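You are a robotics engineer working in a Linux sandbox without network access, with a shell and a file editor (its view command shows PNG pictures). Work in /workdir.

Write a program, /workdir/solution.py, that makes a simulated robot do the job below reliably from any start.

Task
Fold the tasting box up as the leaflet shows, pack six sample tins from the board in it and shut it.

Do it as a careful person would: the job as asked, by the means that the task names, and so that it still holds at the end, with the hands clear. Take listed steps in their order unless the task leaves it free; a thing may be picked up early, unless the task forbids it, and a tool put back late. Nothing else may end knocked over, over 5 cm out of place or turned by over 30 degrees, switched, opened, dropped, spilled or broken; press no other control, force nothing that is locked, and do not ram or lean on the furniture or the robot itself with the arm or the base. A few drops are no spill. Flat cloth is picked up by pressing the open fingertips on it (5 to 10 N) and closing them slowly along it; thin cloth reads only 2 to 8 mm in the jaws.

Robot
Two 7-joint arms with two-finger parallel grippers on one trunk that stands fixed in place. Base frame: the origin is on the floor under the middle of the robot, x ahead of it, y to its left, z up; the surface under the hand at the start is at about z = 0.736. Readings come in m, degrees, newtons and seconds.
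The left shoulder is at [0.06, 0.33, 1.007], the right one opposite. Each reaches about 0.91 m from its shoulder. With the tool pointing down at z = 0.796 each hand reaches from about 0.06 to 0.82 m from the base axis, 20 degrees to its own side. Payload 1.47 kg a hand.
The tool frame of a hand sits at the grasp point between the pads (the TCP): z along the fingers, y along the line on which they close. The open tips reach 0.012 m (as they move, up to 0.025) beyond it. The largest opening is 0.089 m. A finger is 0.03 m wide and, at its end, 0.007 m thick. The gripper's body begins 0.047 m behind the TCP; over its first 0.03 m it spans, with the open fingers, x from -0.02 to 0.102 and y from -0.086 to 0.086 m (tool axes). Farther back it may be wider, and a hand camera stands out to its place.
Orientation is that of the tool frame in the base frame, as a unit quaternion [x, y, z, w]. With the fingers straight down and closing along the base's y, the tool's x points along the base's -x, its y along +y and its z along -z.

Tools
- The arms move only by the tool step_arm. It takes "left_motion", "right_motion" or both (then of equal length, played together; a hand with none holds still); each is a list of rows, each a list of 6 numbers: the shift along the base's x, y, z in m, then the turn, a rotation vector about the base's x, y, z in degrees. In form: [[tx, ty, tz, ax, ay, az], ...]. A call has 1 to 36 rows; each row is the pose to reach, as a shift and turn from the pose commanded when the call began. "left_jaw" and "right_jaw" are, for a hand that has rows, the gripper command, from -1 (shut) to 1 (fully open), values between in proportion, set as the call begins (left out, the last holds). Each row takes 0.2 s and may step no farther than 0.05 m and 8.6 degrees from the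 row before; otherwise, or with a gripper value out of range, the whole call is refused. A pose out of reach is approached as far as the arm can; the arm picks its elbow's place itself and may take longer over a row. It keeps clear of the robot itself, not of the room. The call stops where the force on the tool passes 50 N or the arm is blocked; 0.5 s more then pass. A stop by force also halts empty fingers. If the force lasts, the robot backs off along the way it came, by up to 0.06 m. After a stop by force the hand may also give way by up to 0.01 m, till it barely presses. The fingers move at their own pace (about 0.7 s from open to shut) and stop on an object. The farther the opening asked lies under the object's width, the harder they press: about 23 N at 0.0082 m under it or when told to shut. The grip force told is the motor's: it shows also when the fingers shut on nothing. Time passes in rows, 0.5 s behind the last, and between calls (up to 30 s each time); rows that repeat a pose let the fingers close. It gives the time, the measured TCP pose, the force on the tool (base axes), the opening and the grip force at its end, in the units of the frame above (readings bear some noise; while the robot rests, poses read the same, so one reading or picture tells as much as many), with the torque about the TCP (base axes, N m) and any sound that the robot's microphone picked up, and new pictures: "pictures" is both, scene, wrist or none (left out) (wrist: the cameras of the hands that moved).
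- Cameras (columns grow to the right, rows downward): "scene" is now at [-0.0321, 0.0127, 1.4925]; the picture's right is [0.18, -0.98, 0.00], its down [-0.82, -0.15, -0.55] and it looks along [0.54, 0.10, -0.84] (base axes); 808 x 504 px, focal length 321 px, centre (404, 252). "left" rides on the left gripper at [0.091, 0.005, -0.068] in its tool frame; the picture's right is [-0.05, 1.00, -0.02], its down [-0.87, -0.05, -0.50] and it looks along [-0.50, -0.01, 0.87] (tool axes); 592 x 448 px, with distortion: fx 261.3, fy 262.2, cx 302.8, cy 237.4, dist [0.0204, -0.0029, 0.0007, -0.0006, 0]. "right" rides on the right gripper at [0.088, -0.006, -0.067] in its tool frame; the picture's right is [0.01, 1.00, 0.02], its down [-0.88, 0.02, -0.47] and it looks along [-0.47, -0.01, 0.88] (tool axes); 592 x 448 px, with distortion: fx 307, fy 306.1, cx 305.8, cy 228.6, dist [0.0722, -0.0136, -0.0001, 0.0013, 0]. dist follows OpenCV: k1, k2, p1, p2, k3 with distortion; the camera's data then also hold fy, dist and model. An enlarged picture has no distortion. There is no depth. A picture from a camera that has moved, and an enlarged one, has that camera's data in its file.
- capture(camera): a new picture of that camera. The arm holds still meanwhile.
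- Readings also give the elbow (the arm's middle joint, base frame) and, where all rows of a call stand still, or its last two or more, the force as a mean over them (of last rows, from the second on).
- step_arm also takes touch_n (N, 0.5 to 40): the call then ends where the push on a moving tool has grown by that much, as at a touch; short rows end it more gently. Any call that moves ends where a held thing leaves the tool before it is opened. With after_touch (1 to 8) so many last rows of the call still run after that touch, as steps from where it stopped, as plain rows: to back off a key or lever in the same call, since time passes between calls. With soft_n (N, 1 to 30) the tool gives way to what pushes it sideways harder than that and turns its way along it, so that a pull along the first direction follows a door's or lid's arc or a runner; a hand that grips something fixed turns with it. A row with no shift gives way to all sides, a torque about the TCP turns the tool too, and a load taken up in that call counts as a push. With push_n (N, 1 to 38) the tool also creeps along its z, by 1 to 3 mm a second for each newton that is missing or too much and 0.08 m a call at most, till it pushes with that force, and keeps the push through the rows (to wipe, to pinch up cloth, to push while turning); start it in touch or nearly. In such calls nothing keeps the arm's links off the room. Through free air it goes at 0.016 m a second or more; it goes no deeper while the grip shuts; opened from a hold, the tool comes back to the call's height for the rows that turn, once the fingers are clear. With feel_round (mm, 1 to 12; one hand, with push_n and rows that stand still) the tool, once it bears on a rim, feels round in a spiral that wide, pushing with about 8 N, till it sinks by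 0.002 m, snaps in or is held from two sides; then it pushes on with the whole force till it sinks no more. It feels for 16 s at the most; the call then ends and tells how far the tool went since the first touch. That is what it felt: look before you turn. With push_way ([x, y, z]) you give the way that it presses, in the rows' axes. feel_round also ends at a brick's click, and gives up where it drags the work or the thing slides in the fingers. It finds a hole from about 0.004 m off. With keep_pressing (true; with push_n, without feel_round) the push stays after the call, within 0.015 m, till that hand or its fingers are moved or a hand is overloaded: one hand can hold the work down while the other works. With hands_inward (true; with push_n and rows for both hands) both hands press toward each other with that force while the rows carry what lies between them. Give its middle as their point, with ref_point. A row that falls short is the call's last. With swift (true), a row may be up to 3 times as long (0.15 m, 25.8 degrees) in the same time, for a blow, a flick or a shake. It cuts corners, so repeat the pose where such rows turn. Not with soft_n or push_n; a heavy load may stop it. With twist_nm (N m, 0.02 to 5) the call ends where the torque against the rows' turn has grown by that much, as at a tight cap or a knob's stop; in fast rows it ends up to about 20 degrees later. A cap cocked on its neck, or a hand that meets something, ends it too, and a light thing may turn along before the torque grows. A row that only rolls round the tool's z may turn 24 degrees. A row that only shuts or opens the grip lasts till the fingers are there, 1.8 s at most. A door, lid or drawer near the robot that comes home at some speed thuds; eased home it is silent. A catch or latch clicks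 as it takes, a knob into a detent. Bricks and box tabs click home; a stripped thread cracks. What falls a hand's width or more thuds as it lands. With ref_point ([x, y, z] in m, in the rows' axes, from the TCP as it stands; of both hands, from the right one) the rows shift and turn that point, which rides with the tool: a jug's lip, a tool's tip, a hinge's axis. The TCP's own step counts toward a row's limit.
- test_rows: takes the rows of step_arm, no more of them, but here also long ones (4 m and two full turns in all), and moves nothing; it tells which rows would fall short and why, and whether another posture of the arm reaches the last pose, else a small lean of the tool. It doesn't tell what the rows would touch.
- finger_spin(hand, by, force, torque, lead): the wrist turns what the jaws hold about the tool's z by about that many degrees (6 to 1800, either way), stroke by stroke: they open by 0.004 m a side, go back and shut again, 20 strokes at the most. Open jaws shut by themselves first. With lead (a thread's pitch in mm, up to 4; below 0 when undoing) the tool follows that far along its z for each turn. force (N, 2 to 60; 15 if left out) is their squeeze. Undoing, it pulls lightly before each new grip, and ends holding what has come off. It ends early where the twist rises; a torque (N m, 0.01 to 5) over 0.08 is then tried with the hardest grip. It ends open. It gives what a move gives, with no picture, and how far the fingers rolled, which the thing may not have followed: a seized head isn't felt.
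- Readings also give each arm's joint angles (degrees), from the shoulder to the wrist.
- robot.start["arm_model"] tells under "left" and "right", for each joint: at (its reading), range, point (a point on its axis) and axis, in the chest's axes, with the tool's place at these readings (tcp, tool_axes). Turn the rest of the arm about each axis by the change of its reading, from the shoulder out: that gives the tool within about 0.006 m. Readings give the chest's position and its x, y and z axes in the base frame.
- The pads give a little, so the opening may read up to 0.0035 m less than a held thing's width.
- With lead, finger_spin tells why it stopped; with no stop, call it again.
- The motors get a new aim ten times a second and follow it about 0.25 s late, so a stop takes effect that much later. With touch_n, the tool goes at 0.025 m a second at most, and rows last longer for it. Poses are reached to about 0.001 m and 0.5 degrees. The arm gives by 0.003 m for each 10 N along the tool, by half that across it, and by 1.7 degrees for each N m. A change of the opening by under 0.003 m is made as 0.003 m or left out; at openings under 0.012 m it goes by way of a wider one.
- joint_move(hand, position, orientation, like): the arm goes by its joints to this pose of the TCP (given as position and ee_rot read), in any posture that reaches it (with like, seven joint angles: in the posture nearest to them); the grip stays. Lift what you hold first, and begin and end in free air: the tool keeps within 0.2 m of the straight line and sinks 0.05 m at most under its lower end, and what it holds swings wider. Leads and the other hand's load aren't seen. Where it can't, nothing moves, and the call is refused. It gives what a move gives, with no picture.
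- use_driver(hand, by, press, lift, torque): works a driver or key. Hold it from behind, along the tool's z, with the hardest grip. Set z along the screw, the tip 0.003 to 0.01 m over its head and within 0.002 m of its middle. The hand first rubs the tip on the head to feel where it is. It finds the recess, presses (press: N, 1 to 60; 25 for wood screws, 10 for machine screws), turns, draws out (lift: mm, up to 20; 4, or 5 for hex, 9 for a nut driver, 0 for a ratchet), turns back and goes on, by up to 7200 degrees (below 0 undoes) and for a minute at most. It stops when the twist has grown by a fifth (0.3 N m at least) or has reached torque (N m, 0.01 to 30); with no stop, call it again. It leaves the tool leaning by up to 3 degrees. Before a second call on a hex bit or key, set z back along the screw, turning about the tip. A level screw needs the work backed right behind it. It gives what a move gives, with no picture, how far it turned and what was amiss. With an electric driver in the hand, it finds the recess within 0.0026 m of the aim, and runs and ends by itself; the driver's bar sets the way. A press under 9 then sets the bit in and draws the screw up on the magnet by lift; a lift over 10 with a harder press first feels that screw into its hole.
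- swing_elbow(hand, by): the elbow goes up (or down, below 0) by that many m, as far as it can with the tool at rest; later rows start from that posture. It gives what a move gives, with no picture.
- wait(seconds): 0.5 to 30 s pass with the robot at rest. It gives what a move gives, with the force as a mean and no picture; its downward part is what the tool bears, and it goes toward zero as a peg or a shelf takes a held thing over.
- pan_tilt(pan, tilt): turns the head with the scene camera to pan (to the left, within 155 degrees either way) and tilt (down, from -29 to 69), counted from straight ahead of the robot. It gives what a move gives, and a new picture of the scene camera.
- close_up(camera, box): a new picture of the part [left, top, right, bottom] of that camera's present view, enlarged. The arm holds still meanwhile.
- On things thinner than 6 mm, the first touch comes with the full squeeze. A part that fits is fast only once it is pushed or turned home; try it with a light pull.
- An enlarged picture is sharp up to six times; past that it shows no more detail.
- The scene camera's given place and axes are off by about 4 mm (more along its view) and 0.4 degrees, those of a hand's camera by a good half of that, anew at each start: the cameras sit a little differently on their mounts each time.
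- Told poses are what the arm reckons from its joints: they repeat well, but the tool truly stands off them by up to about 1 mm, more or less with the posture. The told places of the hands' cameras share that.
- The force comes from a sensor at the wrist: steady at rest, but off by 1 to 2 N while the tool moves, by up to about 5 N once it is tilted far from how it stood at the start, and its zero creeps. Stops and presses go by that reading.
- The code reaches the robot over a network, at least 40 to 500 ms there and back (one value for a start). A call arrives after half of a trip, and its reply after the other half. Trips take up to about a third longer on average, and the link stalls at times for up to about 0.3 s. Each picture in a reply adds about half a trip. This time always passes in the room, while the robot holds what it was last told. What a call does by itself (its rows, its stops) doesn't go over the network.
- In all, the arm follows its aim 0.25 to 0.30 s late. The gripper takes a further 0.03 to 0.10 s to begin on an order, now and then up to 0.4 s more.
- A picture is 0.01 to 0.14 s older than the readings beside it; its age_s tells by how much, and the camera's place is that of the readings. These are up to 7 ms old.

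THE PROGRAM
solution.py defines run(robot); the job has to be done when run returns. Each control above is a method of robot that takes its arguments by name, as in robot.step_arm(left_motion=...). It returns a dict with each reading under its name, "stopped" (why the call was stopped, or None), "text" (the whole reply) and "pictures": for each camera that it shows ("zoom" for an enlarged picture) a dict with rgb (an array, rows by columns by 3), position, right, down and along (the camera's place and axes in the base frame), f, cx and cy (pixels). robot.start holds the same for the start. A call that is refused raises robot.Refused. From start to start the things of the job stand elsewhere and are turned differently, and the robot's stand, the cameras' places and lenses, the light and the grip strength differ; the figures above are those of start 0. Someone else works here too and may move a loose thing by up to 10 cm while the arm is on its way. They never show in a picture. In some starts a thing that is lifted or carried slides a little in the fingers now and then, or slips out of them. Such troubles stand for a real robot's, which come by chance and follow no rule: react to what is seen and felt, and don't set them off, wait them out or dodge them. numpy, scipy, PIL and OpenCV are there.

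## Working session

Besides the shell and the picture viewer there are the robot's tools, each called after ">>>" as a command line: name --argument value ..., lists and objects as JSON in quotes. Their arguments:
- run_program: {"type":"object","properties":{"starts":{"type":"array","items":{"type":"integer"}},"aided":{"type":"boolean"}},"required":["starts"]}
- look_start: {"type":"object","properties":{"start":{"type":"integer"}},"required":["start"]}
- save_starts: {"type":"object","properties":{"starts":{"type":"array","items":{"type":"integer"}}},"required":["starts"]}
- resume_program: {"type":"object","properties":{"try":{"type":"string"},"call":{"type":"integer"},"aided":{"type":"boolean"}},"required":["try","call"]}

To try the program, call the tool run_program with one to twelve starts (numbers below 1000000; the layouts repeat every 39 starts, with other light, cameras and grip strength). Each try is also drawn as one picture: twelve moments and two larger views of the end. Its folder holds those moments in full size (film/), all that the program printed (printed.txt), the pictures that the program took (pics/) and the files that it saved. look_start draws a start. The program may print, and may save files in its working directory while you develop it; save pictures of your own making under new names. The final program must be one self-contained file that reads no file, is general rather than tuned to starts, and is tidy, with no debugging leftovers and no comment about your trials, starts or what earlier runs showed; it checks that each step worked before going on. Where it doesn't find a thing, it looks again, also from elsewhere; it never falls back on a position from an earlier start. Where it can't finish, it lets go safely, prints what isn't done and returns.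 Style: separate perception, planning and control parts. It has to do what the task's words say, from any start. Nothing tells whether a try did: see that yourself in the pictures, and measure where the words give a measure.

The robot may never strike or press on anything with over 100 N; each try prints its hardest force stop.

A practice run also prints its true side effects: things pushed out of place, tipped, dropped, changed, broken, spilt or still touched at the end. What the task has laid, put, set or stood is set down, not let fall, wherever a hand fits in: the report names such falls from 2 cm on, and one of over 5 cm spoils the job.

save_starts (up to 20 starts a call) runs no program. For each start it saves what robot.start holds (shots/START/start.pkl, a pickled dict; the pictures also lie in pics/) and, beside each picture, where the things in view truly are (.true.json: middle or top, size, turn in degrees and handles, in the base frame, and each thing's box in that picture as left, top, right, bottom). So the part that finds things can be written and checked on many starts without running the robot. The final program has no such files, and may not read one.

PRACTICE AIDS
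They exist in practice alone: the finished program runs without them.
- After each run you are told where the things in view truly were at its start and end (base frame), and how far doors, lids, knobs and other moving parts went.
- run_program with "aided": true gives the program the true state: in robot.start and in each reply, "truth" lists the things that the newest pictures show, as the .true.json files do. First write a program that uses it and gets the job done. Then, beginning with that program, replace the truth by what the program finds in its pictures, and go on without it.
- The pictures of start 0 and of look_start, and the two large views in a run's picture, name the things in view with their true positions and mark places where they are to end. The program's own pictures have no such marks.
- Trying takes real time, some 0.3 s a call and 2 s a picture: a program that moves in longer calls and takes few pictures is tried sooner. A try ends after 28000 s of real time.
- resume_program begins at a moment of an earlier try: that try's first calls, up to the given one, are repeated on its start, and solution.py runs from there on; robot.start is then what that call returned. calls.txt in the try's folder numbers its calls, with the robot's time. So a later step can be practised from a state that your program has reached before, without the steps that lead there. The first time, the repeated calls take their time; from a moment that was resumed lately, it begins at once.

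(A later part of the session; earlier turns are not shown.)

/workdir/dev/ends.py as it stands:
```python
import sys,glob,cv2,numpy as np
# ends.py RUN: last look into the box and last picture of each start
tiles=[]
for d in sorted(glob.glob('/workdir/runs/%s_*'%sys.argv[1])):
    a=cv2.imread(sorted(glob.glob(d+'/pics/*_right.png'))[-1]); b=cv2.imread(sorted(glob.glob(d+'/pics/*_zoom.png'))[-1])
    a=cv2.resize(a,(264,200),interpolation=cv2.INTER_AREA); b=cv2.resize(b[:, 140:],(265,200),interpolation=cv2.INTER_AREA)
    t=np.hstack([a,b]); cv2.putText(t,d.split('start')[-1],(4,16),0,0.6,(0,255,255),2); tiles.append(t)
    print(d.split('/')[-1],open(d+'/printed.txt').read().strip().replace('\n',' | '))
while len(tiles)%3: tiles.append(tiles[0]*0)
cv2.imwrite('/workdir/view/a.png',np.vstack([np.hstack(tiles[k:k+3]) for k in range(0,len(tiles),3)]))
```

View /workdir/view/a.png

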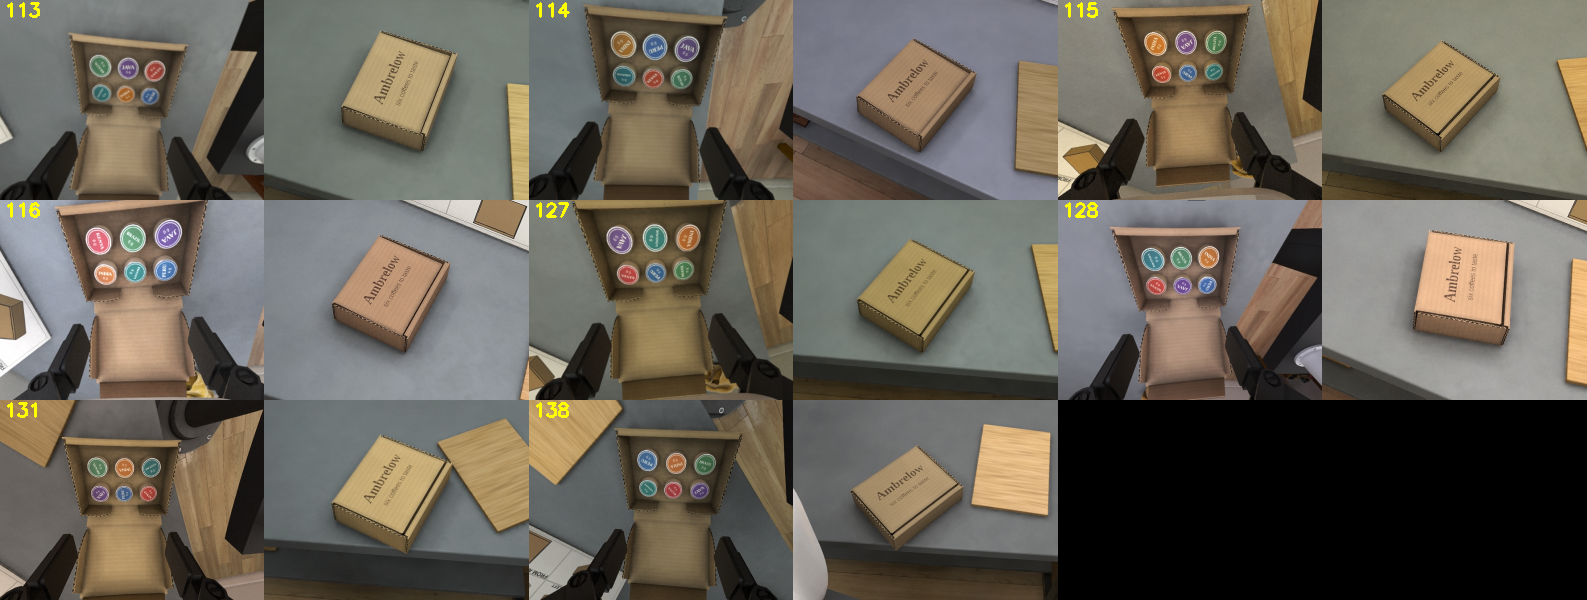

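>>> run_program --starts '[143,148,150,117,118,119,120,121,122,123,124,125]'

```text
start 143: the program ran to its end; ended at 668 s after 430 calls; force stops 0; side effects: none; picture: runs/085_start143/film.png
truly, at the start (base frame, m): tasting box middle [0.649, 0.114, 0.736], turned 37.0 degrees; sample tin middle [0.504, -0.103, 0.754], turned 46.0 degrees; tasting box inside top [0.648, 0.115, 0.737], turned 37.0 degrees; sample tin middle [0.575, -0.193, 0.754], turned -37.0 degrees; sample tin middle [0.58, -0.131, 0.754], turned 142.0 degrees; sample tin middle [0.489, -0.217, 0.754], turned -109.0 degrees; sample tin middle [0.657, -0.145, 0.754], turned 18.0 degrees; sample tin middle [0.635, -0.248, 0.754], turned 141.0 degrees; tasting box left back ear middle [0.505, 0.122, 0.736], turned to 0.0 degrees (shut 90.0, open 0.0); tasting box left lid wing middle [0.459, 0.202, 0.736], turned to 0.0 degrees (shut 90.0, open 0.0); tasting box left side middle [0.561, 0.048, 0.736], turned to 0.0 degrees (shut 90.0, open 0.0); board middle [0.564, -0.174, 0.739], turned -96.0 degrees; tasting box back wall middle [0.593, 0.189, 0.736], turned to -0.0 degrees (shut 90.0, open 0.0); tasting box lid middle [0.541, 0.259, 0.736], turned to 0.0 degrees (shut 90.0, open 0.0); burr spring middle [0.458, -0.509, 0.74], turned -43.0 degrees; ring burr middle [0.525, -0.519, 0.744], turned -94.0 degrees
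truly, at the end (base frame, m): tasting box middle [0.585, 0.021, 0.736], turned 10.0 degrees; sample tin middle [0.631, 0.058, 0.748], turned 80.0 degrees; tasting box inside top [0.585, 0.023, 0.737], turned 10.0 degrees; sample tin middle [0.53, 0.042, 0.748], turned 166.0 degrees; sample tin middle [0.58, 0.05, 0.748], turned 33.0 degrees; sample tin middle [0.638, 0.006, 0.748], turned -22.0 degrees; sample tin middle [0.54, -0.014, 0.748], turned -94.0 degrees; sample tin middle [0.589, -0.003, 0.748], turned 156.0 degrees; ring burr middle [0.525, -0.519, 0.744], turned -94.0 degrees; napkin middle [0.678, 0.641, 0.753], its own corners [[0.677, 0.639, 0.735], [0.705, 0.552, 0.749], [0.74, 0.609, 0.735], [0.618, 0.766, 0.765]], 25% lying open; burr spring middle [0.458, -0.509, 0.74], turned -43.0 degrees; copper hopper middle [0.635, -0.585, 0.753], turned -80.0 degrees; cone burr middle [0.541, -0.588, 0.749], turned -93.0 degrees; board middle [0.564, -0.174, 0.739], turned -96.0 degrees; tasting box wall top middle [0.596, -0.044, 0.784], turned to 85.9 degrees (shut 90.0, open 0.0); tasting box left front ear middle [0.54, -0.054, 0.76], turned to 89.6 degrees (shut 90.0, open 0.0)
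truly, parts that move: tasting box left back ear turns from 90 (shut) to 0 (open) degrees: 0 at the start, -73.9 to 90 on the way, 89.4 at the end; tasting box left lid wing turns from 90 (shut) to 0 (open) degrees: 0 at the start, 0 to 159 on the way, 90.8 at the end; tasting box left side turns from 90 (shut) to 0 (open) degrees: 0 at the start, 0 to 159.5 on the way, 89.4 at the end; tasting box back wall turns from 90 (shut) to 0 (open) degrees: -0 at the start, -0.1 to 90.5 on the way, 87.3 at the end; tasting box lid turns from 90 (shut) to 0 (open) degrees: 0 at the start, 0 to 92.5 on the way, 92.2 at the end; tasting box lid flap turns from 90 (shut) to 0 (open) degrees: 0 at the start, 0 to 139.3 on the way, 87.3 at the end; tasting box right lid wing turns from 90 (shut) to 0 (open) degrees: 0 at the start, 0 to 157.3 on the way, 90 at the end; tasting box front wall turns from 90 (shut) to 0 (open) degrees: -0 at the start, -0 to 90.5 on the way, 89.4 at the end
The box is folded, packed and shut.

start 148: the program ran to its end; ended at 745 s after 420 calls; force stops 0; side effects: none; picture: runs/085_start148/film.png
truly, at the start (base frame, m): tasting box middle [0.554, 0.264, 0.746], turned -88.0 degrees; sample tin middle [0.504, 0.068, 0.764], turned 163.0 degrees; tasting box inside top [0.556, 0.264, 0.747], turned -88.0 degrees; sample tin middle [0.588, 0.015, 0.764], turned 140.0 degrees; sample tin middle [0.641, -0.058, 0.764], turned -13.0 degrees; sample tin middle [0.56, -0.052, 0.764], turned 152.0 degrees; sample tin middle [0.639, 0.018, 0.764], turned -82.0 degrees; sample tin middle [0.492, -0.001, 0.764], turned -28.0 degrees; tasting box right front ear middle [0.463, 0.15, 0.746], turned to -0.0 degrees (shut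 90.0, open 0.0); tasting box inner wall middle [0.407, 0.259, 0.746], turned to 0.0 degrees (shut 90.0, open 0.0); tasting box wall top middle [0.434, 0.26, 0.746], turned to -0.0 degrees (shut 90.0, open 0.0); tasting box front wall middle [0.461, 0.261, 0.746], turned to -0.0 degrees (shut 90.0, open 0.0); tasting box right side middle [0.558, 0.154, 0.746], turned to 0.0 degrees (shut 90.0, open 0.0); tasting box left front ear middle [0.455, 0.371, 0.746], turned to -0.0 degrees (shut 90.0, open 0.0); tasting box left side middle [0.55, 0.375, 0.746], turned to 0.0 degrees (shut 90.0, open 0.0); tasting box right back ear middle [0.651, 0.157, 0.746], turned to 0.0 degrees (shut 90.0, open 0.0)
truly, at the end (base frame, m): tasting box middle [0.465, 0.197, 0.746], turned -24.0 degrees; sample tin middle [0.523, 0.206, 0.757], turned -178.0 degrees; tasting box inside top [0.466, 0.198, 0.747], turned -24.0 degrees; sample tin middle [0.429, 0.246, 0.757], turned 61.0 degrees; sample tin middle [0.477, 0.225, 0.757], turned -47.0 degrees; sample tin middle [0.502, 0.154, 0.757], turned 133.0 degrees; burr spring middle [0.635, -0.313, 0.75], turned -53.0 degrees; ring burr middle [0.669, -0.366, 0.753], turned -84.0 degrees; cone burr middle [0.721, -0.425, 0.759], turned -104.0 degrees; copper hopper middle [0.806, -0.36, 0.762], turned -101.0 degrees; tasting box left back ear middle [0.438, 0.281, 0.77], turned to 89.4 degrees (shut 90.0, open 0.0); tasting box back wall middle [0.494, 0.26, 0.77], turned to 88.0 degrees (shut 90.0, open 0.0); napkin middle [0.508, 0.794, 0.763], its own corners [[0.509, 0.792, 0.745], [0.559, 0.716, 0.76], [0.578, 0.779, 0.745], [0.417, 0.898, 0.775]], 25% lying open; tasting box right back ear middle [0.546, 0.232, 0.77],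 turned to 89.4 degrees (shut 90.0, open 0.0); tasting box lid middle [0.468, 0.203, 0.791], turned to 94.9 degrees (shut 90.0, open 0.0); tasting box left lid wing middle [0.392, 0.235, 0.772], turned to 91.1 degrees (shut 90.0, open 0.0)
truly, parts that move: tasting box right front ear turns from 90 (shut) to 0 (open) degrees: -0 at the start, -75.9 to 93.2 on the way, 89.6 at the end; tasting box inner wall turns from 90 (shut) to 0 (open) degrees: 0 at the start, 0 to 109 on the way, 94.5 at the end; tasting box wall top turns from 90 (shut) to 0 (open) degrees: -0 at the start, -0.1 to 98.1 on the way, 84.6 at the end; tasting box front wall turns from 90 (shut) to 0 (open) degrees: -0 at the start, -0 to 90.6 on the way, 89.4 at the end; tasting box right side turns from 90 (shut) to 0 (open) degrees: 0 at the start, 0 to 160.2 on the way, 89.6 at the end; tasting box left front ear turns from 90 (shut) to 0 (open) degrees: -0 at the start, -74.7 to 93.2 on the way, 89.6 at the end; tasting box left side turns from 90 (shut) to 0 (open) degrees: 0 at the start, 0 to 159.8 on the way, 89.5 at the end; tasting box right back ear turns from 90 (shut) to 0 (open) degrees: 0 at the start, -75.9 to 90 on the way, 89.4 at the end
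The box is folded, packed and shut.

start 150: the program ran to its end; ended at 857 s after 470 calls; force stops 0; side effects: none; picture: runs/085_start150/film.png
truly, at the start (base frame, m): tasting box middle [0.584, 0.243, 0.736], turned -113.0 degrees; sample tin middle [0.551, -0.099, 0.754], turned 96.0 degrees; tasting box inside top [0.585, 0.243, 0.737], turned -113.0 degrees; sample tin middle [0.566, -0.037, 0.754], turned 150.0 degrees; sample tin middle [0.642, -0.058, 0.754], turned 88.0 degrees; sample tin middle [0.484, -0.128, 0.754], turned 58.0 degrees; sample tin middle [0.494, -0.01, 0.754], turned -120.0 degrees; sample tin middle [0.652, -0.141, 0.754], turned -1.0 degrees; tasting box right front ear middle [0.453, 0.178, 0.736], turned to -0.0 degrees (shut 90.0, open 0.0); board middle [0.57, -0.073, 0.739], turned -99.0 degrees; tasting box wall top middle [0.472, 0.29, 0.736], turned to -0.0 degrees (shut 90.0, open 0.0); tasting box inner wall middle [0.448, 0.3, 0.736], turned to -0.0 degrees (shut 90.0, open 0.0); tasting box front wall middle [0.498, 0.279, 0.736], turned to -0.0 degrees (shut 90.0, open 0.0); tasting box right side middle [0.541, 0.141, 0.736], turned to 0.0 degrees (shut 90.0, open 0.0); tasting box right back ear middle [0.626, 0.106, 0.736], turned to 0.0 degrees (shut 90.0, open 0.0); tasting box left front ear middle [0.539, 0.382, 0.736], turned to -0.0 degrees (shut 90.0, open 0.0)
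truly, at the end (base frame, m): tasting box middle [0.488, 0.161, 0.736], turned -29.0 degrees; sample tin middle [0.548, 0.162, 0.748], turned 146.0 degrees; tasting box inside top [0.489, 0.162, 0.737], turned -29.0 degrees; sample tin middle [0.456, 0.213, 0.748], turned -144.0 degrees; sample tin middle [0.501, 0.188, 0.748], turned 61.0 degrees; sample tin middle [0.521, 0.115, 0.748], turned 63.0 degrees; sample tin middle [0.431, 0.166, 0.748], turned 38.0 degrees; burr spring middle [0.591, -0.399, 0.741], turned -146.0 degrees; ring burr middle [0.496, -0.441, 0.743], turned -137.0 degrees; cone burr middle [0.591, -0.499, 0.748], turned -121.0 degrees; copper hopper middle [0.74, -0.454, 0.751], turned -49.0 degrees; napkin middle [0.68, 0.742, 0.753], its own corners [[0.679, 0.74, 0.735], [0.709, 0.654, 0.749], [0.743, 0.711, 0.735], [0.619, 0.866, 0.765]], 25% lying open; tasting box left back ear middle [0.468, 0.248, 0.76], turned to 89.4 degrees (shut 90.0, open 0.0); tasting box back wall middle [0.522, 0.222, 0.76], turned to 87.4 degrees (shut 90.0, open 0.0); board middle [0.57, -0.073, 0.739], turned -99.0 degrees; tasting box right back ear middle [0.572, 0.19, 0.76], turned to 89.4 degrees (shut 90.0, open 0.0)
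truly, parts that move: tasting box right front ear turns from 90 (shut) to 0 (open) degrees: -0 at the start, -74.1 to 93.4 on the way, 89.6 at the end; tasting box wall top turns from 90 (shut) to 0 (open) degrees: -0 at the start, -0.1 to 96.8 on the way, 84.3 at the end; tasting box inner wall turns from 90 (shut) to 0 (open) degrees: -0 at the start, -0 to 109.9 on the way, 94.8 at the end; tasting box front wall turns from 90 (shut) to 0 (open) degrees: -0 at the start, -0 to 90.6 on the way, 89.4 at the end; tasting box right side turns from 90 (shut) to 0 (open) degrees: 0 at the start, 0 to 159.5 on the way, 89.7 at the end; tasting box right back ear turns from 90 (shut) to 0 (open) degrees: 0 at the start, -74.1 to 90 on the way, 89.4 at the end; tasting box left front ear turns from 90 (shut) to 0 (open) degrees: -0 at the start, -74.3 to 92 on the way, 89.6 at the end; tasting box left side turns from 90 (shut) to 0 (open) degrees: 0 at the start, 0 to 159.5 on the way, 90 at the end
The box is folded, packed and shut.

start 117: the program ran to its end; ended at 677 s after 403 calls; force stops 0; side effects: none; picture: runs/085_start117/film.png
truly, at the start (base frame, m): tasting box middle [0.488, 0.217, 0.738], turned -104.0 degrees; sample tin middle [0.476, -0.179, 0.757], turned -33.0 degrees; tasting box inside top [0.49, 0.217, 0.739], turned -104.0 degrees; sample tin middle [0.411, -0.06, 0.757], turned -138.0 degrees; sample tin middle [0.551, -0.178, 0.757], turned -73.0 degrees; sample tin middle [0.408, -0.14, 0.757], turned 45.0 degrees; sample tin middle [0.555, -0.107, 0.757], turned -127.0 degrees; sample tin middle [0.465, -0.077, 0.757], turned -89.0 degrees; board middle [0.478, -0.122, 0.741], turned -93.0 degrees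; tasting box right side middle [0.461, 0.11, 0.738], turned to 0.0 degrees (shut 90.0, open 0.0); tasting box right front ear middle [0.369, 0.133, 0.738], turned to -0.0 degrees (shut 90.0, open 0.0); tasting box front wall middle [0.397, 0.24, 0.738], turned to -0.0 degrees (shut 90.0, open 0.0); tasting box wall top middle [0.371, 0.247, 0.738], turned to -0.0 degrees (shut 90.0, open 0.0); tasting box inner wall middle [0.345, 0.253, 0.738], turned to 0.0 degrees (shut 90.0, open 0.0); tasting box right back ear middle [0.551, 0.088, 0.738], turned to 0.0 degrees (shut 90.0, open 0.0); tasting box back wall middle [0.578, 0.195, 0.738], turned to -0.0 degrees (shut 90.0, open 0.0)
truly, at the end (base frame, m): tasting box middle [0.484, 0.129, 0.738], turned -4.0 degrees; sample tin middle [0.537, 0.155, 0.75], turned -137.0 degrees; tasting box inside top [0.485, 0.131, 0.739], turned -4.0 degrees; sample tin middle [0.437, 0.162, 0.75], turned -88.0 degrees; sample tin middle [0.486, 0.159, 0.75], turned -125.0 degrees; sample tin middle [0.535, 0.101, 0.75], turned 45.0 degrees; sample tin middle [0.433, 0.108, 0.75], turned -71.0 degrees; sample tin middle [0.483, 0.105, 0.75], turned -31.0 degrees; burr spring middle [0.631, -0.409, 0.742], turned -61.0 degrees; cone burr middle [0.684, -0.42, 0.75], turned -61.0 degrees; ring burr middle [0.593, -0.515, 0.746], turned -107.0 degrees; copper hopper middle [0.767, -0.501, 0.755], turned -86.0 degrees; napkin middle [0.426, 0.717, 0.756], its own corners [[0.426, 0.715, 0.737], [0.477, 0.64, 0.752], [0.495, 0.703, 0.737], [0.334, 0.821, 0.767]], 25% lying open; board middle [0.478, -0.122, 0.741], turned -93.0 degrees; tasting box back wall middle [0.49, 0.199, 0.762], turned to 87.5 degrees (shut 90.0, open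 0.0); tasting box right back ear middle [0.549, 0.191, 0.762], turned to 89.4 degrees (shut 90.0, open 0.0)
truly, parts that move: tasting box right side turns from 90 (shut) to 0 (open) degrees: 0 at the start, 0 to 159.6 on the way, 89.5 at the end; tasting box right front ear turns from 90 (shut) to 0 (open) degrees: -0 at the start, -74.3 to 92.7 on the way, 89.6 at the end; tasting box front wall turns from 90 (shut) to 0 (open) degrees: -0 at the start, -0 to 90.6 on the way, 89.4 at the end; tasting box wall top turns from 90 (shut) to 0 (open) degrees: -0 at the start, -0 to 98.3 on the way, 85.8 at the end; tasting box inner wall turns from 90 (shut) to 0 (open) degrees: 0 at the start, 0 to 109.7 on the way, 93.3 at the end; tasting box right back ear turns from 90 (shut) to 0 (open) degrees: 0 at the start, -74.2 to 90.1 on the way, 89.4 at the end; tasting box back wall turns from 90 (shut) to 0 (open) degrees: -0 at the start, -0.1 to 90.5 on the way, 87.5 at the end; tasting box left side turns from 90 (shut) to 0 (open) degrees: 0 at the start, 0 to 159.6 on the way, 89.5 at the end
The box is folded, packed and shut.

start 118: the program ran to its end; ended at 788 s after 397 calls; force stops 0; side effects: none; picture: runs/085_start118/film.png
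truly, at the start (base frame, m): tasting box middle [0.438, 0.179, 0.737], turned -18.0 degrees; sample tin middle [0.522, -0.04, 0.756], turned 11.0 degrees; tasting box inside top [0.439, 0.181, 0.739], turned -18.0 degrees; sample tin middle [0.447, -0.032, 0.756], turned 165.0 degrees; sample tin middle [0.396, -0.06, 0.756], turned -138.0 degrees; sample tin middle [0.572, -0.11, 0.756], turned 70.0 degrees; sample tin middle [0.488, -0.145, 0.756], turned -100.0 degrees; sample tin middle [0.408, -0.134, 0.756], turned 54.0 degrees; board middle [0.477, -0.093, 0.741], turned -77.0 degrees; tasting box front wall middle [0.41, 0.09, 0.737], turned to -0.0 degrees (shut 90.0, open 0.0); tasting box wall top middle [0.401, 0.064, 0.737], turned to -0.0 degrees (shut 90.0, open 0.0); tasting box right side middle [0.544, 0.145, 0.737], turned to 0.0 degrees (shut 90.0, open 0.0); tasting box back wall middle [0.467, 0.268, 0.737], turned to -0.0 degrees (shut 90.0, open 0.0); tasting box left side middle [0.333, 0.213, 0.737], turned to 0.0 degrees (shut 90.0, open 0.0); tasting box inner wall middle [0.393, 0.039, 0.737], turned to 0.0 degrees (shut 90.0, open 0.0); tasting box right front ear middle [0.514, 0.055, 0.737], turned to -0.0 degrees (shut 90.0, open 0.0)
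truly, at the end (base frame, m): tasting box middle [0.428, 0.177, 0.737], turned -5.0 degrees; sample tin middle [0.482, 0.202, 0.749], turned 116.0 degrees; tasting box inside top [0.428, 0.179, 0.739], turned -5.0 degrees; sample tin middle [0.379, 0.212, 0.749], turned 12.0 degrees; sample tin middle [0.429, 0.209, 0.749], turned -137.0 degrees; sample tin middle [0.375, 0.156, 0.749], turned 55.0 degrees; sample tin middle [0.426, 0.152, 0.749], turned -100.0 degrees; burr spring middle [0.606, -0.389, 0.742], turned -139.0 degrees; cone burr middle [0.651, -0.439, 0.749], turned -43.0 degrees; ring burr middle [0.644, -0.499, 0.745], turned -53.0 degrees; copper hopper middle [0.799, -0.444, 0.755], turned -121.0 degrees; tasting box right back ear middle [0.493, 0.238, 0.761], turned to 89.4 degrees (shut 90.0, open 0.0); tasting box back wall middle [0.434, 0.247, 0.761], turned to 87.4 degrees (shut 90.0, open 0.0); napkin middle [0.328, 0.711, 0.755], its own corners [[0.328, 0.709, 0.736], [0.385, 0.637, 0.751], [0.398, 0.702, 0.736], [0.229, 0.807, 0.766]], 25% lying open; tasting box left back ear middle [0.374, 0.247, 0.761], turned to 89.4 degrees (shut 90.0, open 0.0); board middle [0.477, -0.093, 0.741], turned -77.0 degrees
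truly, parts that move: tasting box front wall turns from 90 (shut) to 0 (open) degrees: -0 at the start, -0 to 90.6 on the way, 89.4 at the end; tasting box wall top turns from 90 (shut) to 0 (open) degrees: -0 at the start, -0.1 to 98.2 on the way, 85.1 at the end; tasting box right side turns from 90 (shut) to 0 (open) degrees: 0 at the start, 0 to 159.9 on the way, 89.7 at the end; tasting box back wall turns from 90 (shut) to 0 (open) degrees: -0 at the start, -0.1 to 90.5 on the way, 87.4 at the end; tasting box left side turns from 90 (shut) to 0 (open) degrees: 0 at the start, 0 to 160 on the way, 89.7 at the end; tasting box inner wall turns from 90 (shut) to 0 (open) degrees: 0 at the start, 0 to 109.2 on the way, 94 at the end; tasting box right front ear turns from 90 (shut) to 0 (open) degrees: -0 at the start, -75.2 to 92.2 on the way, 89.6 at the end; tasting box lid flap turns from 90 (shut) to 0 (open) degrees: 0 at the start, 0 to 143.9 on the way, 86.5 at the end
The box is folded, packed and shut.

start 119: the program ran to its end; ended at 721 s after 417 calls; force stops 0; side effects: none; picture: runs/085_start119/film.png
truly, at the start (base frame, m): tasting box middle [0.552, 0.159, 0.744], turned -97.0 degrees; sample tin middle [0.529, -0.057, 0.764], turned -16.0 degrees; tasting box inside top [0.553, 0.159, 0.745], turned -97.0 degrees; sample tin middle [0.676, -0.095, 0.764], turned 92.0 degrees; sample tin middle [0.515, -0.132, 0.764], turned 132.0 degrees; sample tin middle [0.585, -0.087, 0.764], turned -33.0 degrees; sample tin middle [0.674, -0.169, 0.764], turned -41.0 degrees; sample tin middle [0.607, -0.154, 0.764], turned -102.0 degrees; tasting box wall top middle [0.432, 0.174, 0.744], turned to -0.0 degrees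 (shut 90.0, open 0.0); tasting box inner wall middle [0.405, 0.177, 0.744], turned to 0.0 degrees (shut 90.0, open 0.0); tasting box front wall middle [0.459, 0.17, 0.744], turned to -0.0 degrees (shut 90.0, open 0.0); tasting box right front ear middle [0.444, 0.061, 0.744], turned to -0.0 degrees (shut 90.0, open 0.0); tasting box left front ear middle [0.471, 0.28, 0.744], turned to -0.0 degrees (shut 90.0, open 0.0); board middle [0.599, -0.129, 0.747], turned -102.0 degrees; tasting box right side middle [0.538, 0.049, 0.744], turned to 0.0 degrees (shut 90.0, open 0.0); tasting box left side middle [0.565, 0.269, 0.744], turned to 0.0 degrees (shut 90.0, open 0.0)
truly, at the end (base frame, m): tasting box middle [0.502, 0.114, 0.744], turned -4.0 degrees; tasting box inside top [0.502, 0.115, 0.745], turned -4.0 degrees; burr spring middle [0.599, -0.421, 0.748], turned -118.0 degrees; napkin middle [0.532, 0.687, 0.761], its own corners [[0.532, 0.685, 0.743], [0.579, 0.607, 0.757], [0.6, 0.669, 0.743], [0.446, 0.795, 0.773]], 25% lying open; ring burr middle [0.629, -0.54, 0.752], turned -108.0 degrees; cone burr middle [0.7, -0.538, 0.755], turned -120.0 degrees; board middle [0.599, -0.129, 0.747], turned -102.0 degrees; copper hopper middle [0.805, -0.545, 0.759], turned -119.0 degrees; tasting box back wall middle [0.506, 0.184, 0.768], turned to 87.3 degrees (shut 90.0, open 0.0); tasting box right back ear middle [0.566, 0.176, 0.768], turned to 89.4 degrees (shut 90.0, open 0.0); tasting box left back ear middle [0.447, 0.183, 0.768], turned to 89.4 degrees (shut 90.0, open 0.0)
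truly, parts that move: tasting box wall top turns from 90 (shut) to 0 (open) degrees: -0 at the start, -0 to 96.7 on the way, 83.5 at the end; tasting box inner wall turns from 90 (shut) to 0 (open) degrees: 0 at the start, 0 to 109.4 on the way, 95.5 at the end; tasting box front wall turns from 90 (shut) to 0 (open) degrees: -0 at the start, -0 to 90.7 on the way, 89.4 at the end; tasting box right front ear turns from 90 (shut) to 0 (open) degrees: -0 at the start, -74.1 to 95.1 on the way, 89.6 at the end; tasting box left front ear turns from 90 (shut) to 0 (open) degrees: -0 at the start, -74.7 to 94.8 on the way, 89.6 at the end; tasting box right side turns from 90 (shut) to 0 (open) degrees: 0 at the start, 0 to 159.5 on the way, 89.5 at the end; tasting box left side turns from 90 (shut) to 0 (open) degrees: 0 at the start, 0 to 159.8 on the way, 89.4 at the end; tasting box left back ear turns from 90 (shut) to 0 (open) degrees: 0 at the start, -74.7 to 90 on the way, 89.4 at the end
The box is folded, packed and shut.

start 120: the program ran to its end; ended at 677 s after 389 calls; force stops 0; side effects: none; picture: runs/085_start120/film.png
truly, at the start (base frame, m): tasting box middle [0.473, 0.099, 0.736], turned -62.0 degrees; sample tin middle [0.435, -0.302, 0.755], turned 166.0 degrees; tasting box inside top [0.475, 0.1, 0.738], turned -62.0 degrees; sample tin middle [0.544, -0.258, 0.755], turned 176.0 degrees; sample tin middle [0.45, -0.206, 0.755], turned -122.0 degrees; sample tin middle [0.497, -0.195, 0.755], turned 42.0 degrees; sample tin middle [0.567, -0.199, 0.755], turned -144.0 degrees; sample tin middle [0.62, -0.25, 0.755], turned 50.0 degrees; tasting box front wall middle [0.391, 0.056, 0.736], turned to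 -0.0 degrees (shut 90.0, open 0.0); tasting box right side middle [0.525, 0.002, 0.736], turned to 0.0 degrees (shut 90.0, open 0.0); tasting box wall top middle [0.367, 0.043, 0.736], turned to -0.0 degrees (shut 90.0, open 0.0); tasting box right front ear middle [0.441, -0.043, 0.736], turned to -0.0 degrees (shut 90.0, open 0.0); tasting box inner wall middle [0.343, 0.03, 0.736], turned to -0.0 degrees (shut 90.0, open 0.0); tasting box back wall middle [0.556, 0.143, 0.736], turned to -0.0 degrees (shut 90.0, open 0.0); tasting box left side middle [0.422, 0.197, 0.736], turned to 0.0 degrees (shut 90.0, open 0.0); tasting box right back ear middle [0.607, 0.045, 0.736], turned to 0.0 degrees (shut 90.0, open 0.0)
truly, at the end (base frame, m): tasting box middle [0.491, 0.133, 0.736], turned -17.0 degrees; sample tin middle [0.549, 0.146, 0.748], turned -135.0 degrees; tasting box inside top [0.492, 0.134, 0.738], turned -17.0 degrees; sample tin middle [0.451, 0.178, 0.748], turned -19.0 degrees; sample tin middle [0.5, 0.161, 0.748], turned 29.0 degrees; sample tin middle [0.532, 0.095, 0.748], turned -134.0 degrees; sample tin middle [0.435, 0.125, 0.748], turned 164.0 degrees; sample tin middle [0.486, 0.109, 0.748], turned 155.0 degrees; napkin middle [0.511, 0.57, 0.754], its own corners [[0.511, 0.568, 0.735], [0.551, 0.486, 0.75], [0.578, 0.547, 0.735], [0.433, 0.685, 0.765]], 25% lying open; board middle [0.524, -0.235, 0.739], turned -77.0 degrees; burr spring middle [0.507, -0.537, 0.74], turned -41.0 degrees; ring burr middle [0.556, -0.638, 0.744], turned -61.0 degrees; tasting box left back ear middle [0.453, 0.213, 0.76], turned to 89.4 degrees (shut 90.0, open 0.0); tasting box back wall middle [0.511, 0.2, 0.76], turned to 87.3 degrees (shut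 90.0, open 0.0); copper hopper middle [0.725, -0.66, 0.752], turned -114.0 degrees; cone burr middle [0.641, -0.689, 0.75], turned -102.0 degrees
truly, parts that move: tasting box front wall turns from 90 (shut) to 0 (open) degrees: -0 at the start, -0 to 90.6 on the way, 89.4 at the end; tasting box right side turns from 90 (shut) to 0 (open) degrees: 0 at the start, 0 to 159.8 on the way, 89.6 at the end; tasting box wall top turns from 90 (shut) to 0 (open) degrees: -0 at the start, -0.1 to 96.8 on the way, 85.5 at the end; tasting box right front ear turns from 90 (shut) to 0 (open) degrees: -0 at the start, -74.7 to 94.9 on the way, 89.6 at the end; tasting box inner wall turns from 90 (shut) to 0 (open) degrees: -0 at the start, -0 to 110 on the way, 93.6 at the end; tasting box back wall turns from 90 (shut) to 0 (open) degrees: -0 at the start, -0.1 to 90.5 on the way, 87.3 at the end; tasting box left side turns from 90 (shut) to 0 (open) degrees: 0 at the start, 0 to 159.6 on the way, 89.3 at the end; tasting box right back ear turns from 90 (shut) to 0 (open) degrees: 0 at the start, -74.7 to 90 on the way, 89.4 at the end
The box is folded, packed and shut.

start 121: the program ran to its end; ended at 649 s after 399 calls; force stops 0; side effects: none; picture: runs/085_start121/film.png
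truly, at the start (base frame, m): tasting box middle [0.473, 0.15, 0.75], turned 50.0 degrees; sample tin middle [0.518, -0.18, 0.768], turned 18.0 degrees; tasting box inside top [0.471, 0.151, 0.752], turned 50.0 degrees; sample tin middle [0.43, -0.165, 0.768], turned -145.0 degrees; sample tin middle [0.504, -0.074, 0.768], turned -15.0 degrees; sample tin middle [0.409, -0.105, 0.768], turned -137.0 degrees; sample tin middle [0.356, -0.183, 0.768], turned 79.0 degrees; sample tin middle [0.345, -0.097, 0.768], turned -23.0 degrees; burr spring middle [0.505, -0.426, 0.755], turned -33.0 degrees; tasting box left side middle [0.402, 0.065, 0.75], turned to 0.0 degrees (shut 90.0, open 0.0); tasting box back wall middle [0.401, 0.209, 0.75], turned to -0.0 degrees (shut 90.0, open 0.0); tasting box front wall middle [0.544, 0.09, 0.75], turned to -0.0 degrees (shut 90.0, open 0.0); tasting box left back ear middle [0.331, 0.124, 0.75], turned to 0.0 degrees (shut 90.0, open 0.0); tasting box left front ear middle [0.475, 0.004, 0.75], turned to -0.0 degrees (shut 90.0, open 0.0); tasting box wall top middle [0.565, 0.072, 0.75], turned to -0.0 degrees (shut 90.0, open 0.0); tasting box right side middle [0.543, 0.235, 0.75], turned to 0.0 degrees (shut 90.0, open 0.0)
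truly, at the end (base frame, m): tasting box middle [0.471, 0.129, 0.75], turned -4.0 degrees; sample tin middle [0.524, 0.155, 0.761], turned -14.0 degrees; tasting box inside top [0.471, 0.131, 0.752], turned -4.0 degrees; sample tin middle [0.421, 0.164, 0.761], turned -31.0 degrees; sample tin middle [0.473, 0.16, 0.761], turned -137.0 degrees; sample tin middle [0.519, 0.103, 0.761], turned -144.0 degrees; sample tin middle [0.418, 0.11, 0.761], turned 18.0 degrees; sample tin middle [0.469, 0.106, 0.761], turned 80.0 degrees; burr spring middle [0.505, -0.426, 0.755], turned -33.0 degrees; ring burr middle [0.507, -0.51, 0.758], turned -116.0 degrees; cone burr middle [0.654, -0.541, 0.762], turned -78.0 degrees; copper hopper middle [0.768, -0.476, 0.767], turned -126.0 degrees; napkin middle [0.336, 0.672, 0.768], its own corners [[0.336, 0.67, 0.749], [0.389, 0.596, 0.764], [0.405, 0.66, 0.749], [0.241, 0.772, 0.779]], 25% lying open; board middle [0.432, -0.145, 0.753], turned -81.0 degrees; tasting box back wall middle [0.476, 0.199, 0.774], turned to 87.3 degrees (shut 90.0, open 0.0); tasting box right back ear middle [0.535, 0.191, 0.774], turned to 89.4 degrees (shut 90.0, open 0.0)
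truly, parts that move: tasting box left side turns from 90 (shut) to 0 (open) degrees: 0 at the start, 0 to 159.9 on the way, 89.5 at the end; tasting box back wall turns from 90 (shut) to 0 (open) degrees: -0 at the start, -0.1 to 90.5 on the way, 87.3 at the end; tasting box front wall turns from 90 (shut) to 0 (open) degrees: -0 at the start, -0 to 90.5 on the way, 89.4 at the end; tasting box left back ear turns from 90 (shut) to 0 (open) degrees: 0 at the start, -74.9 to 90 on the way, 89.4 at the end; tasting box left front ear turns from 90 (shut) to 0 (open) degrees: -0 at the start, -75 to 92.1 on the way, 89.6 at the end; tasting box wall top turns from 90 (shut) to 0 (open) degrees: -0 at the start, -0.1 to 98.1 on the way, 83.9 at the end; tasting box right side turns from 90 (shut) to 0 (open) degrees: 0 at the start, 0 to 159.8 on the way, 89.9 at the end; tasting box right lid wing turns from 90 (shut) to 0 (open) degrees: 0 at the start, 0 to 157.1 on the way, 90.3 at the end
The box is folded, packed and shut.

start 122: the program ran to its end; ended at 748 s after 393 calls; force stops 0; side effects: none; picture: runs/085_start122/film.png
truly, at the start (base frame, m): tasting box middle [0.52, 0.067, 0.738], turned -28.0 degrees; sample tin middle [0.447, -0.179, 0.758], turned -130.0 degrees; tasting box inside top [0.521, 0.069, 0.74], turned -28.0 degrees; sample tin middle [0.389, -0.219, 0.758], turned 42.0 degrees; sample tin middle [0.555, -0.154, 0.758], turned -130.0 degrees; sample tin middle [0.463, -0.24, 0.758], turned 112.0 degrees; sample tin middle [0.385, -0.273, 0.758], turned -154.0 degrees; sample tin middle [0.549, -0.269, 0.758], turned 103.0 degrees; tasting box left front ear middle [0.378, 0.036, 0.738], turned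 to -0.0 degrees (shut 90.0, open 0.0); tasting box front wall middle [0.476, -0.015, 0.738], turned to -0.0 degrees (shut 90.0, open 0.0); tasting box left side middle [0.423, 0.12, 0.738], turned to 0.0 degrees (shut 90.0, open 0.0); tasting box wall top middle [0.463, -0.039, 0.738], turned to -0.0 degrees (shut 90.0, open 0.0); board middle [0.474, -0.22, 0.742], turned -82.0 degrees; tasting box inner wall middle [0.45, -0.062, 0.738], turned to 0.0 degrees (shut 90.0, open 0.0); tasting box left back ear middle [0.467, 0.201, 0.738], turned to 0.0 degrees (shut 90.0, open 0.0); tasting box right front ear middle [0.573, -0.069, 0.738], turned to -0.0 degrees (shut 90.0, open 0.0)
truly, at the end (base frame, m): tasting box middle [0.5, 0.127, 0.738], turned -9.0 degrees; sample tin middle [0.555, 0.147, 0.751], turned -135.0 degrees; tasting box inside top [0.5, 0.128, 0.74], turned -9.0 degrees; sample tin middle [0.453, 0.164, 0.751], turned -94.0 degrees; sample tin middle [0.506, 0.156, 0.751], turned 58.0 degrees; sample tin middle [0.547, 0.094, 0.751], turned 107.0 degrees; sample tin middle [0.447, 0.111, 0.751], turned 102.0 degrees; sample tin middle [0.497, 0.102, 0.751], turned -165.0 degrees; napkin middle [0.481, 0.595, 0.756], its own corners [[0.48, 0.592, 0.737], [0.521, 0.511, 0.752], [0.547, 0.571, 0.737], [0.404, 0.709, 0.768]], 25% lying open; board middle [0.474, -0.22, 0.742], turned -82.0 degrees; burr spring middle [0.553, -0.581, 0.743], turned -116.0 degrees; ring burr middle [0.458, -0.601, 0.746], turned -105.0 degrees; copper hopper middle [0.702, -0.623, 0.754], turned -130.0 degrees; cone burr middle [0.574, -0.655, 0.751], turned -98.0 degrees; tasting box back wall middle [0.511, 0.196, 0.762], turned to 87.4 degrees (shut 90.0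, open 0.0); tasting box left back ear middle [0.451, 0.201, 0.762], turned to 89.4 degrees (shut 90.0, open 0.0)
truly, parts that move: tasting box left front ear turns from 90 (shut) to 0 (open) degrees: -0 at the start, -74.3 to 92.7 on the way, 89.6 at the end; tasting box front wall turns from 90 (shut) to 0 (open) degrees: -0 at the start, -0 to 90.6 on the way, 89.4 at the end; tasting box left side turns from 90 (shut) to 0 (open) degrees: 0 at the start, 0 to 159.8 on the way, 89.7 at the end; tasting box wall top turns from 90 (shut) to 0 (open) degrees: -0 at the start, -0.1 to 97.9 on the way, 85.3 at the end; tasting box inner wall turns from 90 (shut) to 0 (open) degrees: 0 at the start, 0 to 109 on the way, 93.9 at the end; tasting box left back ear turns from 90 (shut) to 0 (open) degrees: 0 at the start, -74.2 to 90 on the way, 89.4 at the end; tasting box right front ear turns from 90 (shut) to 0 (open) degrees: -0 at the start, -74.6 to 92.7 on the way, 89.6 at the end; tasting box lid flap turns from 90 (shut) to 0 (open) degrees: 0 at the start, 0 to 139.1 on the way, 87 at the end
The box is folded, packed and shut.

start 123: the program ran to its end; ended at 732 s after 420 calls; force stops 0; side effects: none; picture: runs/085_start123/film.png
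truly, at the start (base frame, m): tasting box middle [0.576, 0.102, 0.736], turned 7.0 degrees; sample tin middle [0.648, -0.167, 0.754], turned -63.0 degrees; tasting box inside top [0.575, 0.104, 0.737], turned 7.0 degrees; sample tin middle [0.578, -0.153, 0.754], turned -27.0 degrees; sample tin middle [0.613, -0.233, 0.754], turned 52.0 degrees; sample tin middle [0.547, -0.2, 0.754], turned 114.0 degrees; sample tin middle [0.478, -0.098, 0.754], turned 118.0 degrees; sample tin middle [0.458, -0.165, 0.754], turned -96.0 degrees; tasting box left side middle [0.466, 0.088, 0.736], turned to 0.0 degrees (shut 90.0, open 0.0); tasting box left back ear middle [0.454, 0.18, 0.736], turned to 0.0 degrees (shut 90.0, open 0.0); board middle [0.551, -0.182, 0.739], turned -116.0 degrees; tasting box left front ear middle [0.478, -0.006, 0.736], turned to -0.0 degrees (shut 90.0, open 0.0); tasting box left lid wing middle [0.453, 0.272, 0.736], turned to 0.0 degrees (shut 90.0, open 0.0); burr spring middle [0.571, -0.482, 0.74], turned -137.0 degrees; tasting box back wall middle [0.564, 0.194, 0.736], turned to -0.0 degrees (shut 90.0, open 0.0); tasting box front wall middle [0.588, 0.009, 0.736], turned to -0.0 degrees (shut 90.0, open 0.0)
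truly, at the end (base frame, m): tasting box middle [0.525, 0.079, 0.736], turned -4.0 degrees; sample tin middle [0.578, 0.107, 0.747], turned 119.0 degrees; tasting box inside top [0.525, 0.081, 0.737], turned -4.0 degrees; sample tin middle [0.475, 0.113, 0.747], turned -105.0 degrees; sample tin middle [0.573, 0.051, 0.747], turned -95.0 degrees; sample tin middle [0.471, 0.058, 0.747], turned 115.0 degrees; sample tin middle [0.524, 0.053, 0.747], turned 87.0 degrees; burr spring middle [0.571, -0.482, 0.74], turned -137.0 degrees; napkin middle [0.611, 0.641, 0.753], its own corners [[0.611, 0.638, 0.735], [0.645, 0.554, 0.749], [0.676, 0.612, 0.735], [0.543, 0.761, 0.765]], 25% lying open; copper hopper middle [0.692, -0.511, 0.751], turned -150.0 degrees; ring burr middle [0.583, -0.548, 0.743], turned -106.0 degrees; board middle [0.551, -0.182, 0.739], turned -116.0 degrees; cone burr middle [0.642, -0.591, 0.749], turned -62.0 degrees
truly, parts that move: tasting box left side turns from 90 (shut) to 0 (open) degrees: 0 at the start, 0 to 159.6 on the way, 89.8 at the end; tasting box left back ear turns from 90 (shut) to 0 (open) degrees: 0 at the start, -74.2 to 90 on the way, 89.4 at the end; tasting box left front ear turns from 90 (shut) to 0 (open) degrees: -0 at the start, -74.3 to 95.9 on the way, 89.6 at the end; tasting box left lid wing turns from 90 (shut) to 0 (open) degrees: 0 at the start, 0 to 159.3 on the way, 90.7 at the end; tasting box back wall turns from 90 (shut) to 0 (open) degrees: -0 at the start, -0.1 to 90.5 on the way, 87.6 at the end; tasting box front wall turns from 90 (shut) to 0 (open) degrees: -0 at the start, -0 to 90.8 on the way, 89.4 at the end; tasting box lid flap turns from 90 (shut) to 0 (open) degrees: 0 at the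 start, 0 to 138.1 on the way, 84.3 at the end; tasting box lid turns from 90 (shut) to 0 (open) degrees: 0 at the start, -0.1 to 95.4 on the way, 95.4 at the end
The box is folded, packed and shut.

start 124: the program ran to its end; ended at 619 s after 379 calls; force stops 0; side effects: none; picture: runs/085_start124/film.png
truly, at the start (base frame, m): tasting box middle [0.524, 0.192, 0.734], turned -10.0 degrees; sample tin middle [0.61, -0.104, 0.753], turned -148.0 degrees; tasting box inside top [0.525, 0.194, 0.736], turned -10.0 degrees; sample tin middle [0.663, -0.102, 0.753], turned 0.0 degrees; sample tin middle [0.525, -0.162, 0.753], turned -3.0 degrees; sample tin middle [0.698, -0.185, 0.753], turned -9.0 degrees; sample tin middle [0.524, -0.218, 0.753], turned 156.0 degrees; sample tin middle [0.608, -0.203, 0.753], turned -172.0 degrees; tasting box front wall middle [0.507, 0.1, 0.734], turned to -0.0 degrees (shut 90.0, open 0.0); tasting box wall top middle [0.502, 0.073, 0.734], turned to -0.0 degrees (shut 90.0, open 0.0); tasting box left front ear middle [0.398, 0.119, 0.734], turned to -0.0 degrees (shut 90.0, open 0.0); tasting box inner wall middle [0.498, 0.047, 0.734], turned to 0.0 degrees (shut 90.0, open 0.0); tasting box left side middle [0.416, 0.212, 0.734], turned to 0.0 degrees (shut 90.0, open 0.0); tasting box right front ear middle [0.616, 0.079, 0.734], turned to -0.0 degrees (shut 90.0, open 0.0); tasting box right side middle [0.633, 0.172, 0.734], turned to 0.0 degrees (shut 90.0, open 0.0); tasting box back wall middle [0.541, 0.284, 0.734], turned to -0.0 degrees (shut 90.0, open 0.0)
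truly, at the end (base frame, m): tasting box middle [0.485, 0.131, 0.734], turned -4.0 degrees; sample tin middle [0.537, 0.157, 0.747], turned -29.0 degrees; tasting box inside top [0.486, 0.132, 0.736], turned -4.0 degrees; sample tin middle [0.434, 0.167, 0.747], turned -147.0 degrees; sample tin middle [0.486, 0.16, 0.747], turned 17.0 degrees; sample tin middle [0.533, 0.104, 0.747], turned -8.0 degrees; sample tin middle [0.431, 0.112, 0.747], turned -171.0 degrees; burr spring middle [0.686, -0.406, 0.739], turned -114.0 degrees; napkin middle [0.446, 0.667, 0.752], its own corners [[0.446, 0.665, 0.734], [0.505, 0.596, 0.748], [0.516, 0.661, 0.734], [0.343, 0.76, 0.764]], 25% lying open; ring burr middle [0.687, -0.501, 0.742], turned -118.0 degrees; board middle [0.615, -0.15, 0.738], turned -72.0 degrees; cone burr middle [0.823, -0.468, 0.746], turned -73.0 degrees; tasting box back wall middle [0.491, 0.201, 0.759], turned to 87.3 degrees (shut 90.0, open 0.0); tasting box right back ear middle [0.55, 0.192, 0.759], turned to 89.4 degrees (shut 90.0, open 0.0); copper hopper middle [0.894, -0.42, 0.752], turned -76.0 degrees; tasting box left back ear middle [0.431, 0.201, 0.759], turned to 89.4 degrees (shut 90.0, open 0.0)
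truly, parts that move: tasting box front wall turns from 90 (shut) to 0 (open) degrees: -0 at the start, -0 to 90.5 on the way, 89.4 at the end; tasting box wall top turns from 90 (shut) to 0 (open) degrees: -0 at the start, -0 to 96.9 on the way, 83 at the end; tasting box left front ear turns from 90 (shut) to 0 (open) degrees: -0 at the start, -74 to 93.9 on the way, 89.6 at the end; tasting box inner wall turns from 90 (shut) to 0 (open) degrees: 0 at the start, 0 to 109.2 on the way, 96.1 at the end; tasting box left side turns from 90 (shut) to 0 (open) degrees: 0 at the start, 0 to 159.7 on the way, 89.2 at the end; tasting box right front ear turns from 90 (shut) to 0 (open) degrees: -0 at the start, -73.8 to 93.9 on the way, 89.6 at the end; tasting box right side turns from 90 (shut) to 0 (open) degrees: 0 at the start, 0 to 159.5 on the way, 89.4 at the end; tasting box back wall turns from 90 (shut) to 0 (open) degrees: -0 at the start, -0.1 to 90.5 on the way, 87.3 at the end
The box is folded, packed and shut.

start 125: the program ran to its end; ended at 667 s after 368 calls; force stops 0; side effects: none; picture: runs/085_start125/film.png
truly, at the start (base frame, m): tasting box middle [0.48, -0.009, 0.75], turned 9.0 degrees; sample tin middle [0.322, -0.336, 0.769], turned 135.0 degrees; tasting box inside top [0.48, -0.007, 0.751], turned 9.0 degrees; sample tin middle [0.472, -0.382, 0.769], turned 75.0 degrees; sample tin middle [0.479, -0.255, 0.769], turned 154.0 degrees; sample tin middle [0.32, -0.264, 0.769], turned -92.0 degrees; sample tin middle [0.413, -0.25, 0.769], turned -128.0 degrees; sample tin middle [0.379, -0.347, 0.769], turned -43.0 degrees; burr spring middle [0.395, -0.672, 0.754], turned -151.0 degrees; board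 middle [0.401, -0.305, 0.753], turned -100.0 degrees; tasting box left side middle [0.371, -0.025, 0.75], turned to 0.0 degrees (shut 90.0, open 0.0); tasting box left front ear middle [0.385, -0.119, 0.75], turned to -0.0 degrees (shut 90.0, open 0.0); ring burr middle [0.357, -0.719, 0.757], turned -99.0 degrees; tasting box left back ear middle [0.357, 0.067, 0.75], turned to 0.0 degrees (shut 90.0, open 0.0); tasting box front wall middle [0.494, -0.101, 0.75], turned to -0.0 degrees (shut 90.0, open 0.0); tasting box wall top middle [0.498, -0.128, 0.75], turned to -0.0 degrees (shut 90.0, open 0.0)
truly, at the end (base frame, m): tasting box middle [0.474, -0.013, 0.75], turned 8.0 degrees; sample tin middle [0.522, 0.023, 0.763], turned -115.0 degrees; tasting box inside top [0.474, -0.012, 0.751], turned 8.0 degrees; sample tin middle [0.419, 0.007, 0.763], turned -80.0 degrees; sample tin middle [0.47, 0.015, 0.763], turned 167.0 degrees; sample tin middle [0.529, -0.031, 0.763], turned 138.0 degrees; sample tin middle [0.427, -0.045, 0.763], turned -30.0 degrees; sample tin middle [0.479, -0.038, 0.763], turned 88.0 degrees; napkin middle [0.501, 0.525, 0.767], its own corners [[0.5, 0.523, 0.749], [0.534, 0.438, 0.764], [0.565, 0.496, 0.749], [0.434, 0.646, 0.779]], 25% lying open; board middle [0.401, -0.305, 0.753], turned -100.0 degrees; tasting box wall top middle [0.483, -0.079, 0.798], turned to 88.5 degrees (shut 90.0, open 0.0); tasting box front wall middle [0.483, -0.082, 0.774], turned to 89.4 degrees (shut 90.0, open 0.0); tasting box right front ear middle [0.54, -0.071, 0.774], turned to 89.6 degrees (shut 90.0, open 0.0); tasting box inner wall middle [0.482, -0.075, 0.774], turned to 90.7 degrees (shut 90.0, open 0.0); tasting box lid flap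 middle [0.482, -0.071, 0.779], turned to 87.1 degrees (shut 90.0, open 0.0); box leaflet middle [0.817, -0.115, 0.881], turned -106.0 degrees
truly, parts that move: tasting box left side turns from 90 (shut) to 0 (open) degrees: 0 at the start, 0 to 159.8 on the way, 89.8 at the end; tasting box left front ear turns from 90 (shut) to 0 (open) degrees: -0 at the start, -74.8 to 92.2 on the way, 89.6 at the end; tasting box left back ear turns from 90 (shut) to 0 (open) degrees: 0 at the start, -74.8 to 90 on the way, 89.4 at the end; tasting box front wall turns from 90 (shut) to 0 (open) degrees: -0 at the start, -0 to 90.6 on the way, 89.4 at the end; tasting box wall top turns from 90 (shut) to 0 (open) degrees: -0 at the start, -0 to 98.9 on the way, 88.5 at the end; tasting box lid flap turns from 90 (shut) to 0 (open) degrees: 0 at the start, 0 to 139 on the way, 87.1 at the end; tasting box right lid wing turns from 90 (shut) to 0 (open) degrees: 0 at the start, 0 to 158 on the way, 91.6 at the end; tasting box inner wall turns from 90 (shut) to 0 (open) degrees: 0 at the start, 0 to 108.9 on the way, 90.7 at the end
The box is folded, packed and shut.
```

```bash
cd /workdir && python3 dev/ends.py 085; cp solution.py bak/final_20of20.py; head -30 runs/085_start119/calls.txt
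```

```text
085_start117 The box is folded, packed and shut.
085_start118 The box is folded, packed and shut.
085_start119 The box is folded, packed and shut.
085_start120 The box is folded, packed and shut.
085_start121 The box is folded, packed and shut.
085_start122 The box is folded, packed and shut.
085_start123 The box is folded, packed and shut.
085_start124 The box is folded, packed and shut.
085_start125 The box is folded, packed and shut.
085_start143 The box is folded, packed and shut.
085_start148 The box is folded, packed and shut.
085_start150 The box is folded, packed and shut.
1 2.8 s step_arm
2 5.6 s step_arm
3 7.0 s pan_tilt
4 7.2 s capture
5 7.8 s close_up
6 11.8 s step_arm
7 12.0 s close_up
8 14.6 s step_arm
9 16.7 s step_arm
10 18.4 s step_arm
11 18.7 s close_up
12 20.4 s step_arm
13 23.4 s step_arm
14 23.6 s capture
15 24.1 s close_up
16 26.4 s step_arm
17 26.8 s close_up
18 28.6 s step_arm
19 30.8 s step_arm
20 32.5 s step_arm
21 32.7 s close_up
22 34.5 s step_arm
23 37.4 s step_arm
24 37.5 s capture
25 38.0 s close_up
26 41.3 s step_arm
27 44.6 s step_arm
28 44.8 s close_up
29 47.2 s step_arm
30 48.7 s step_arm
```

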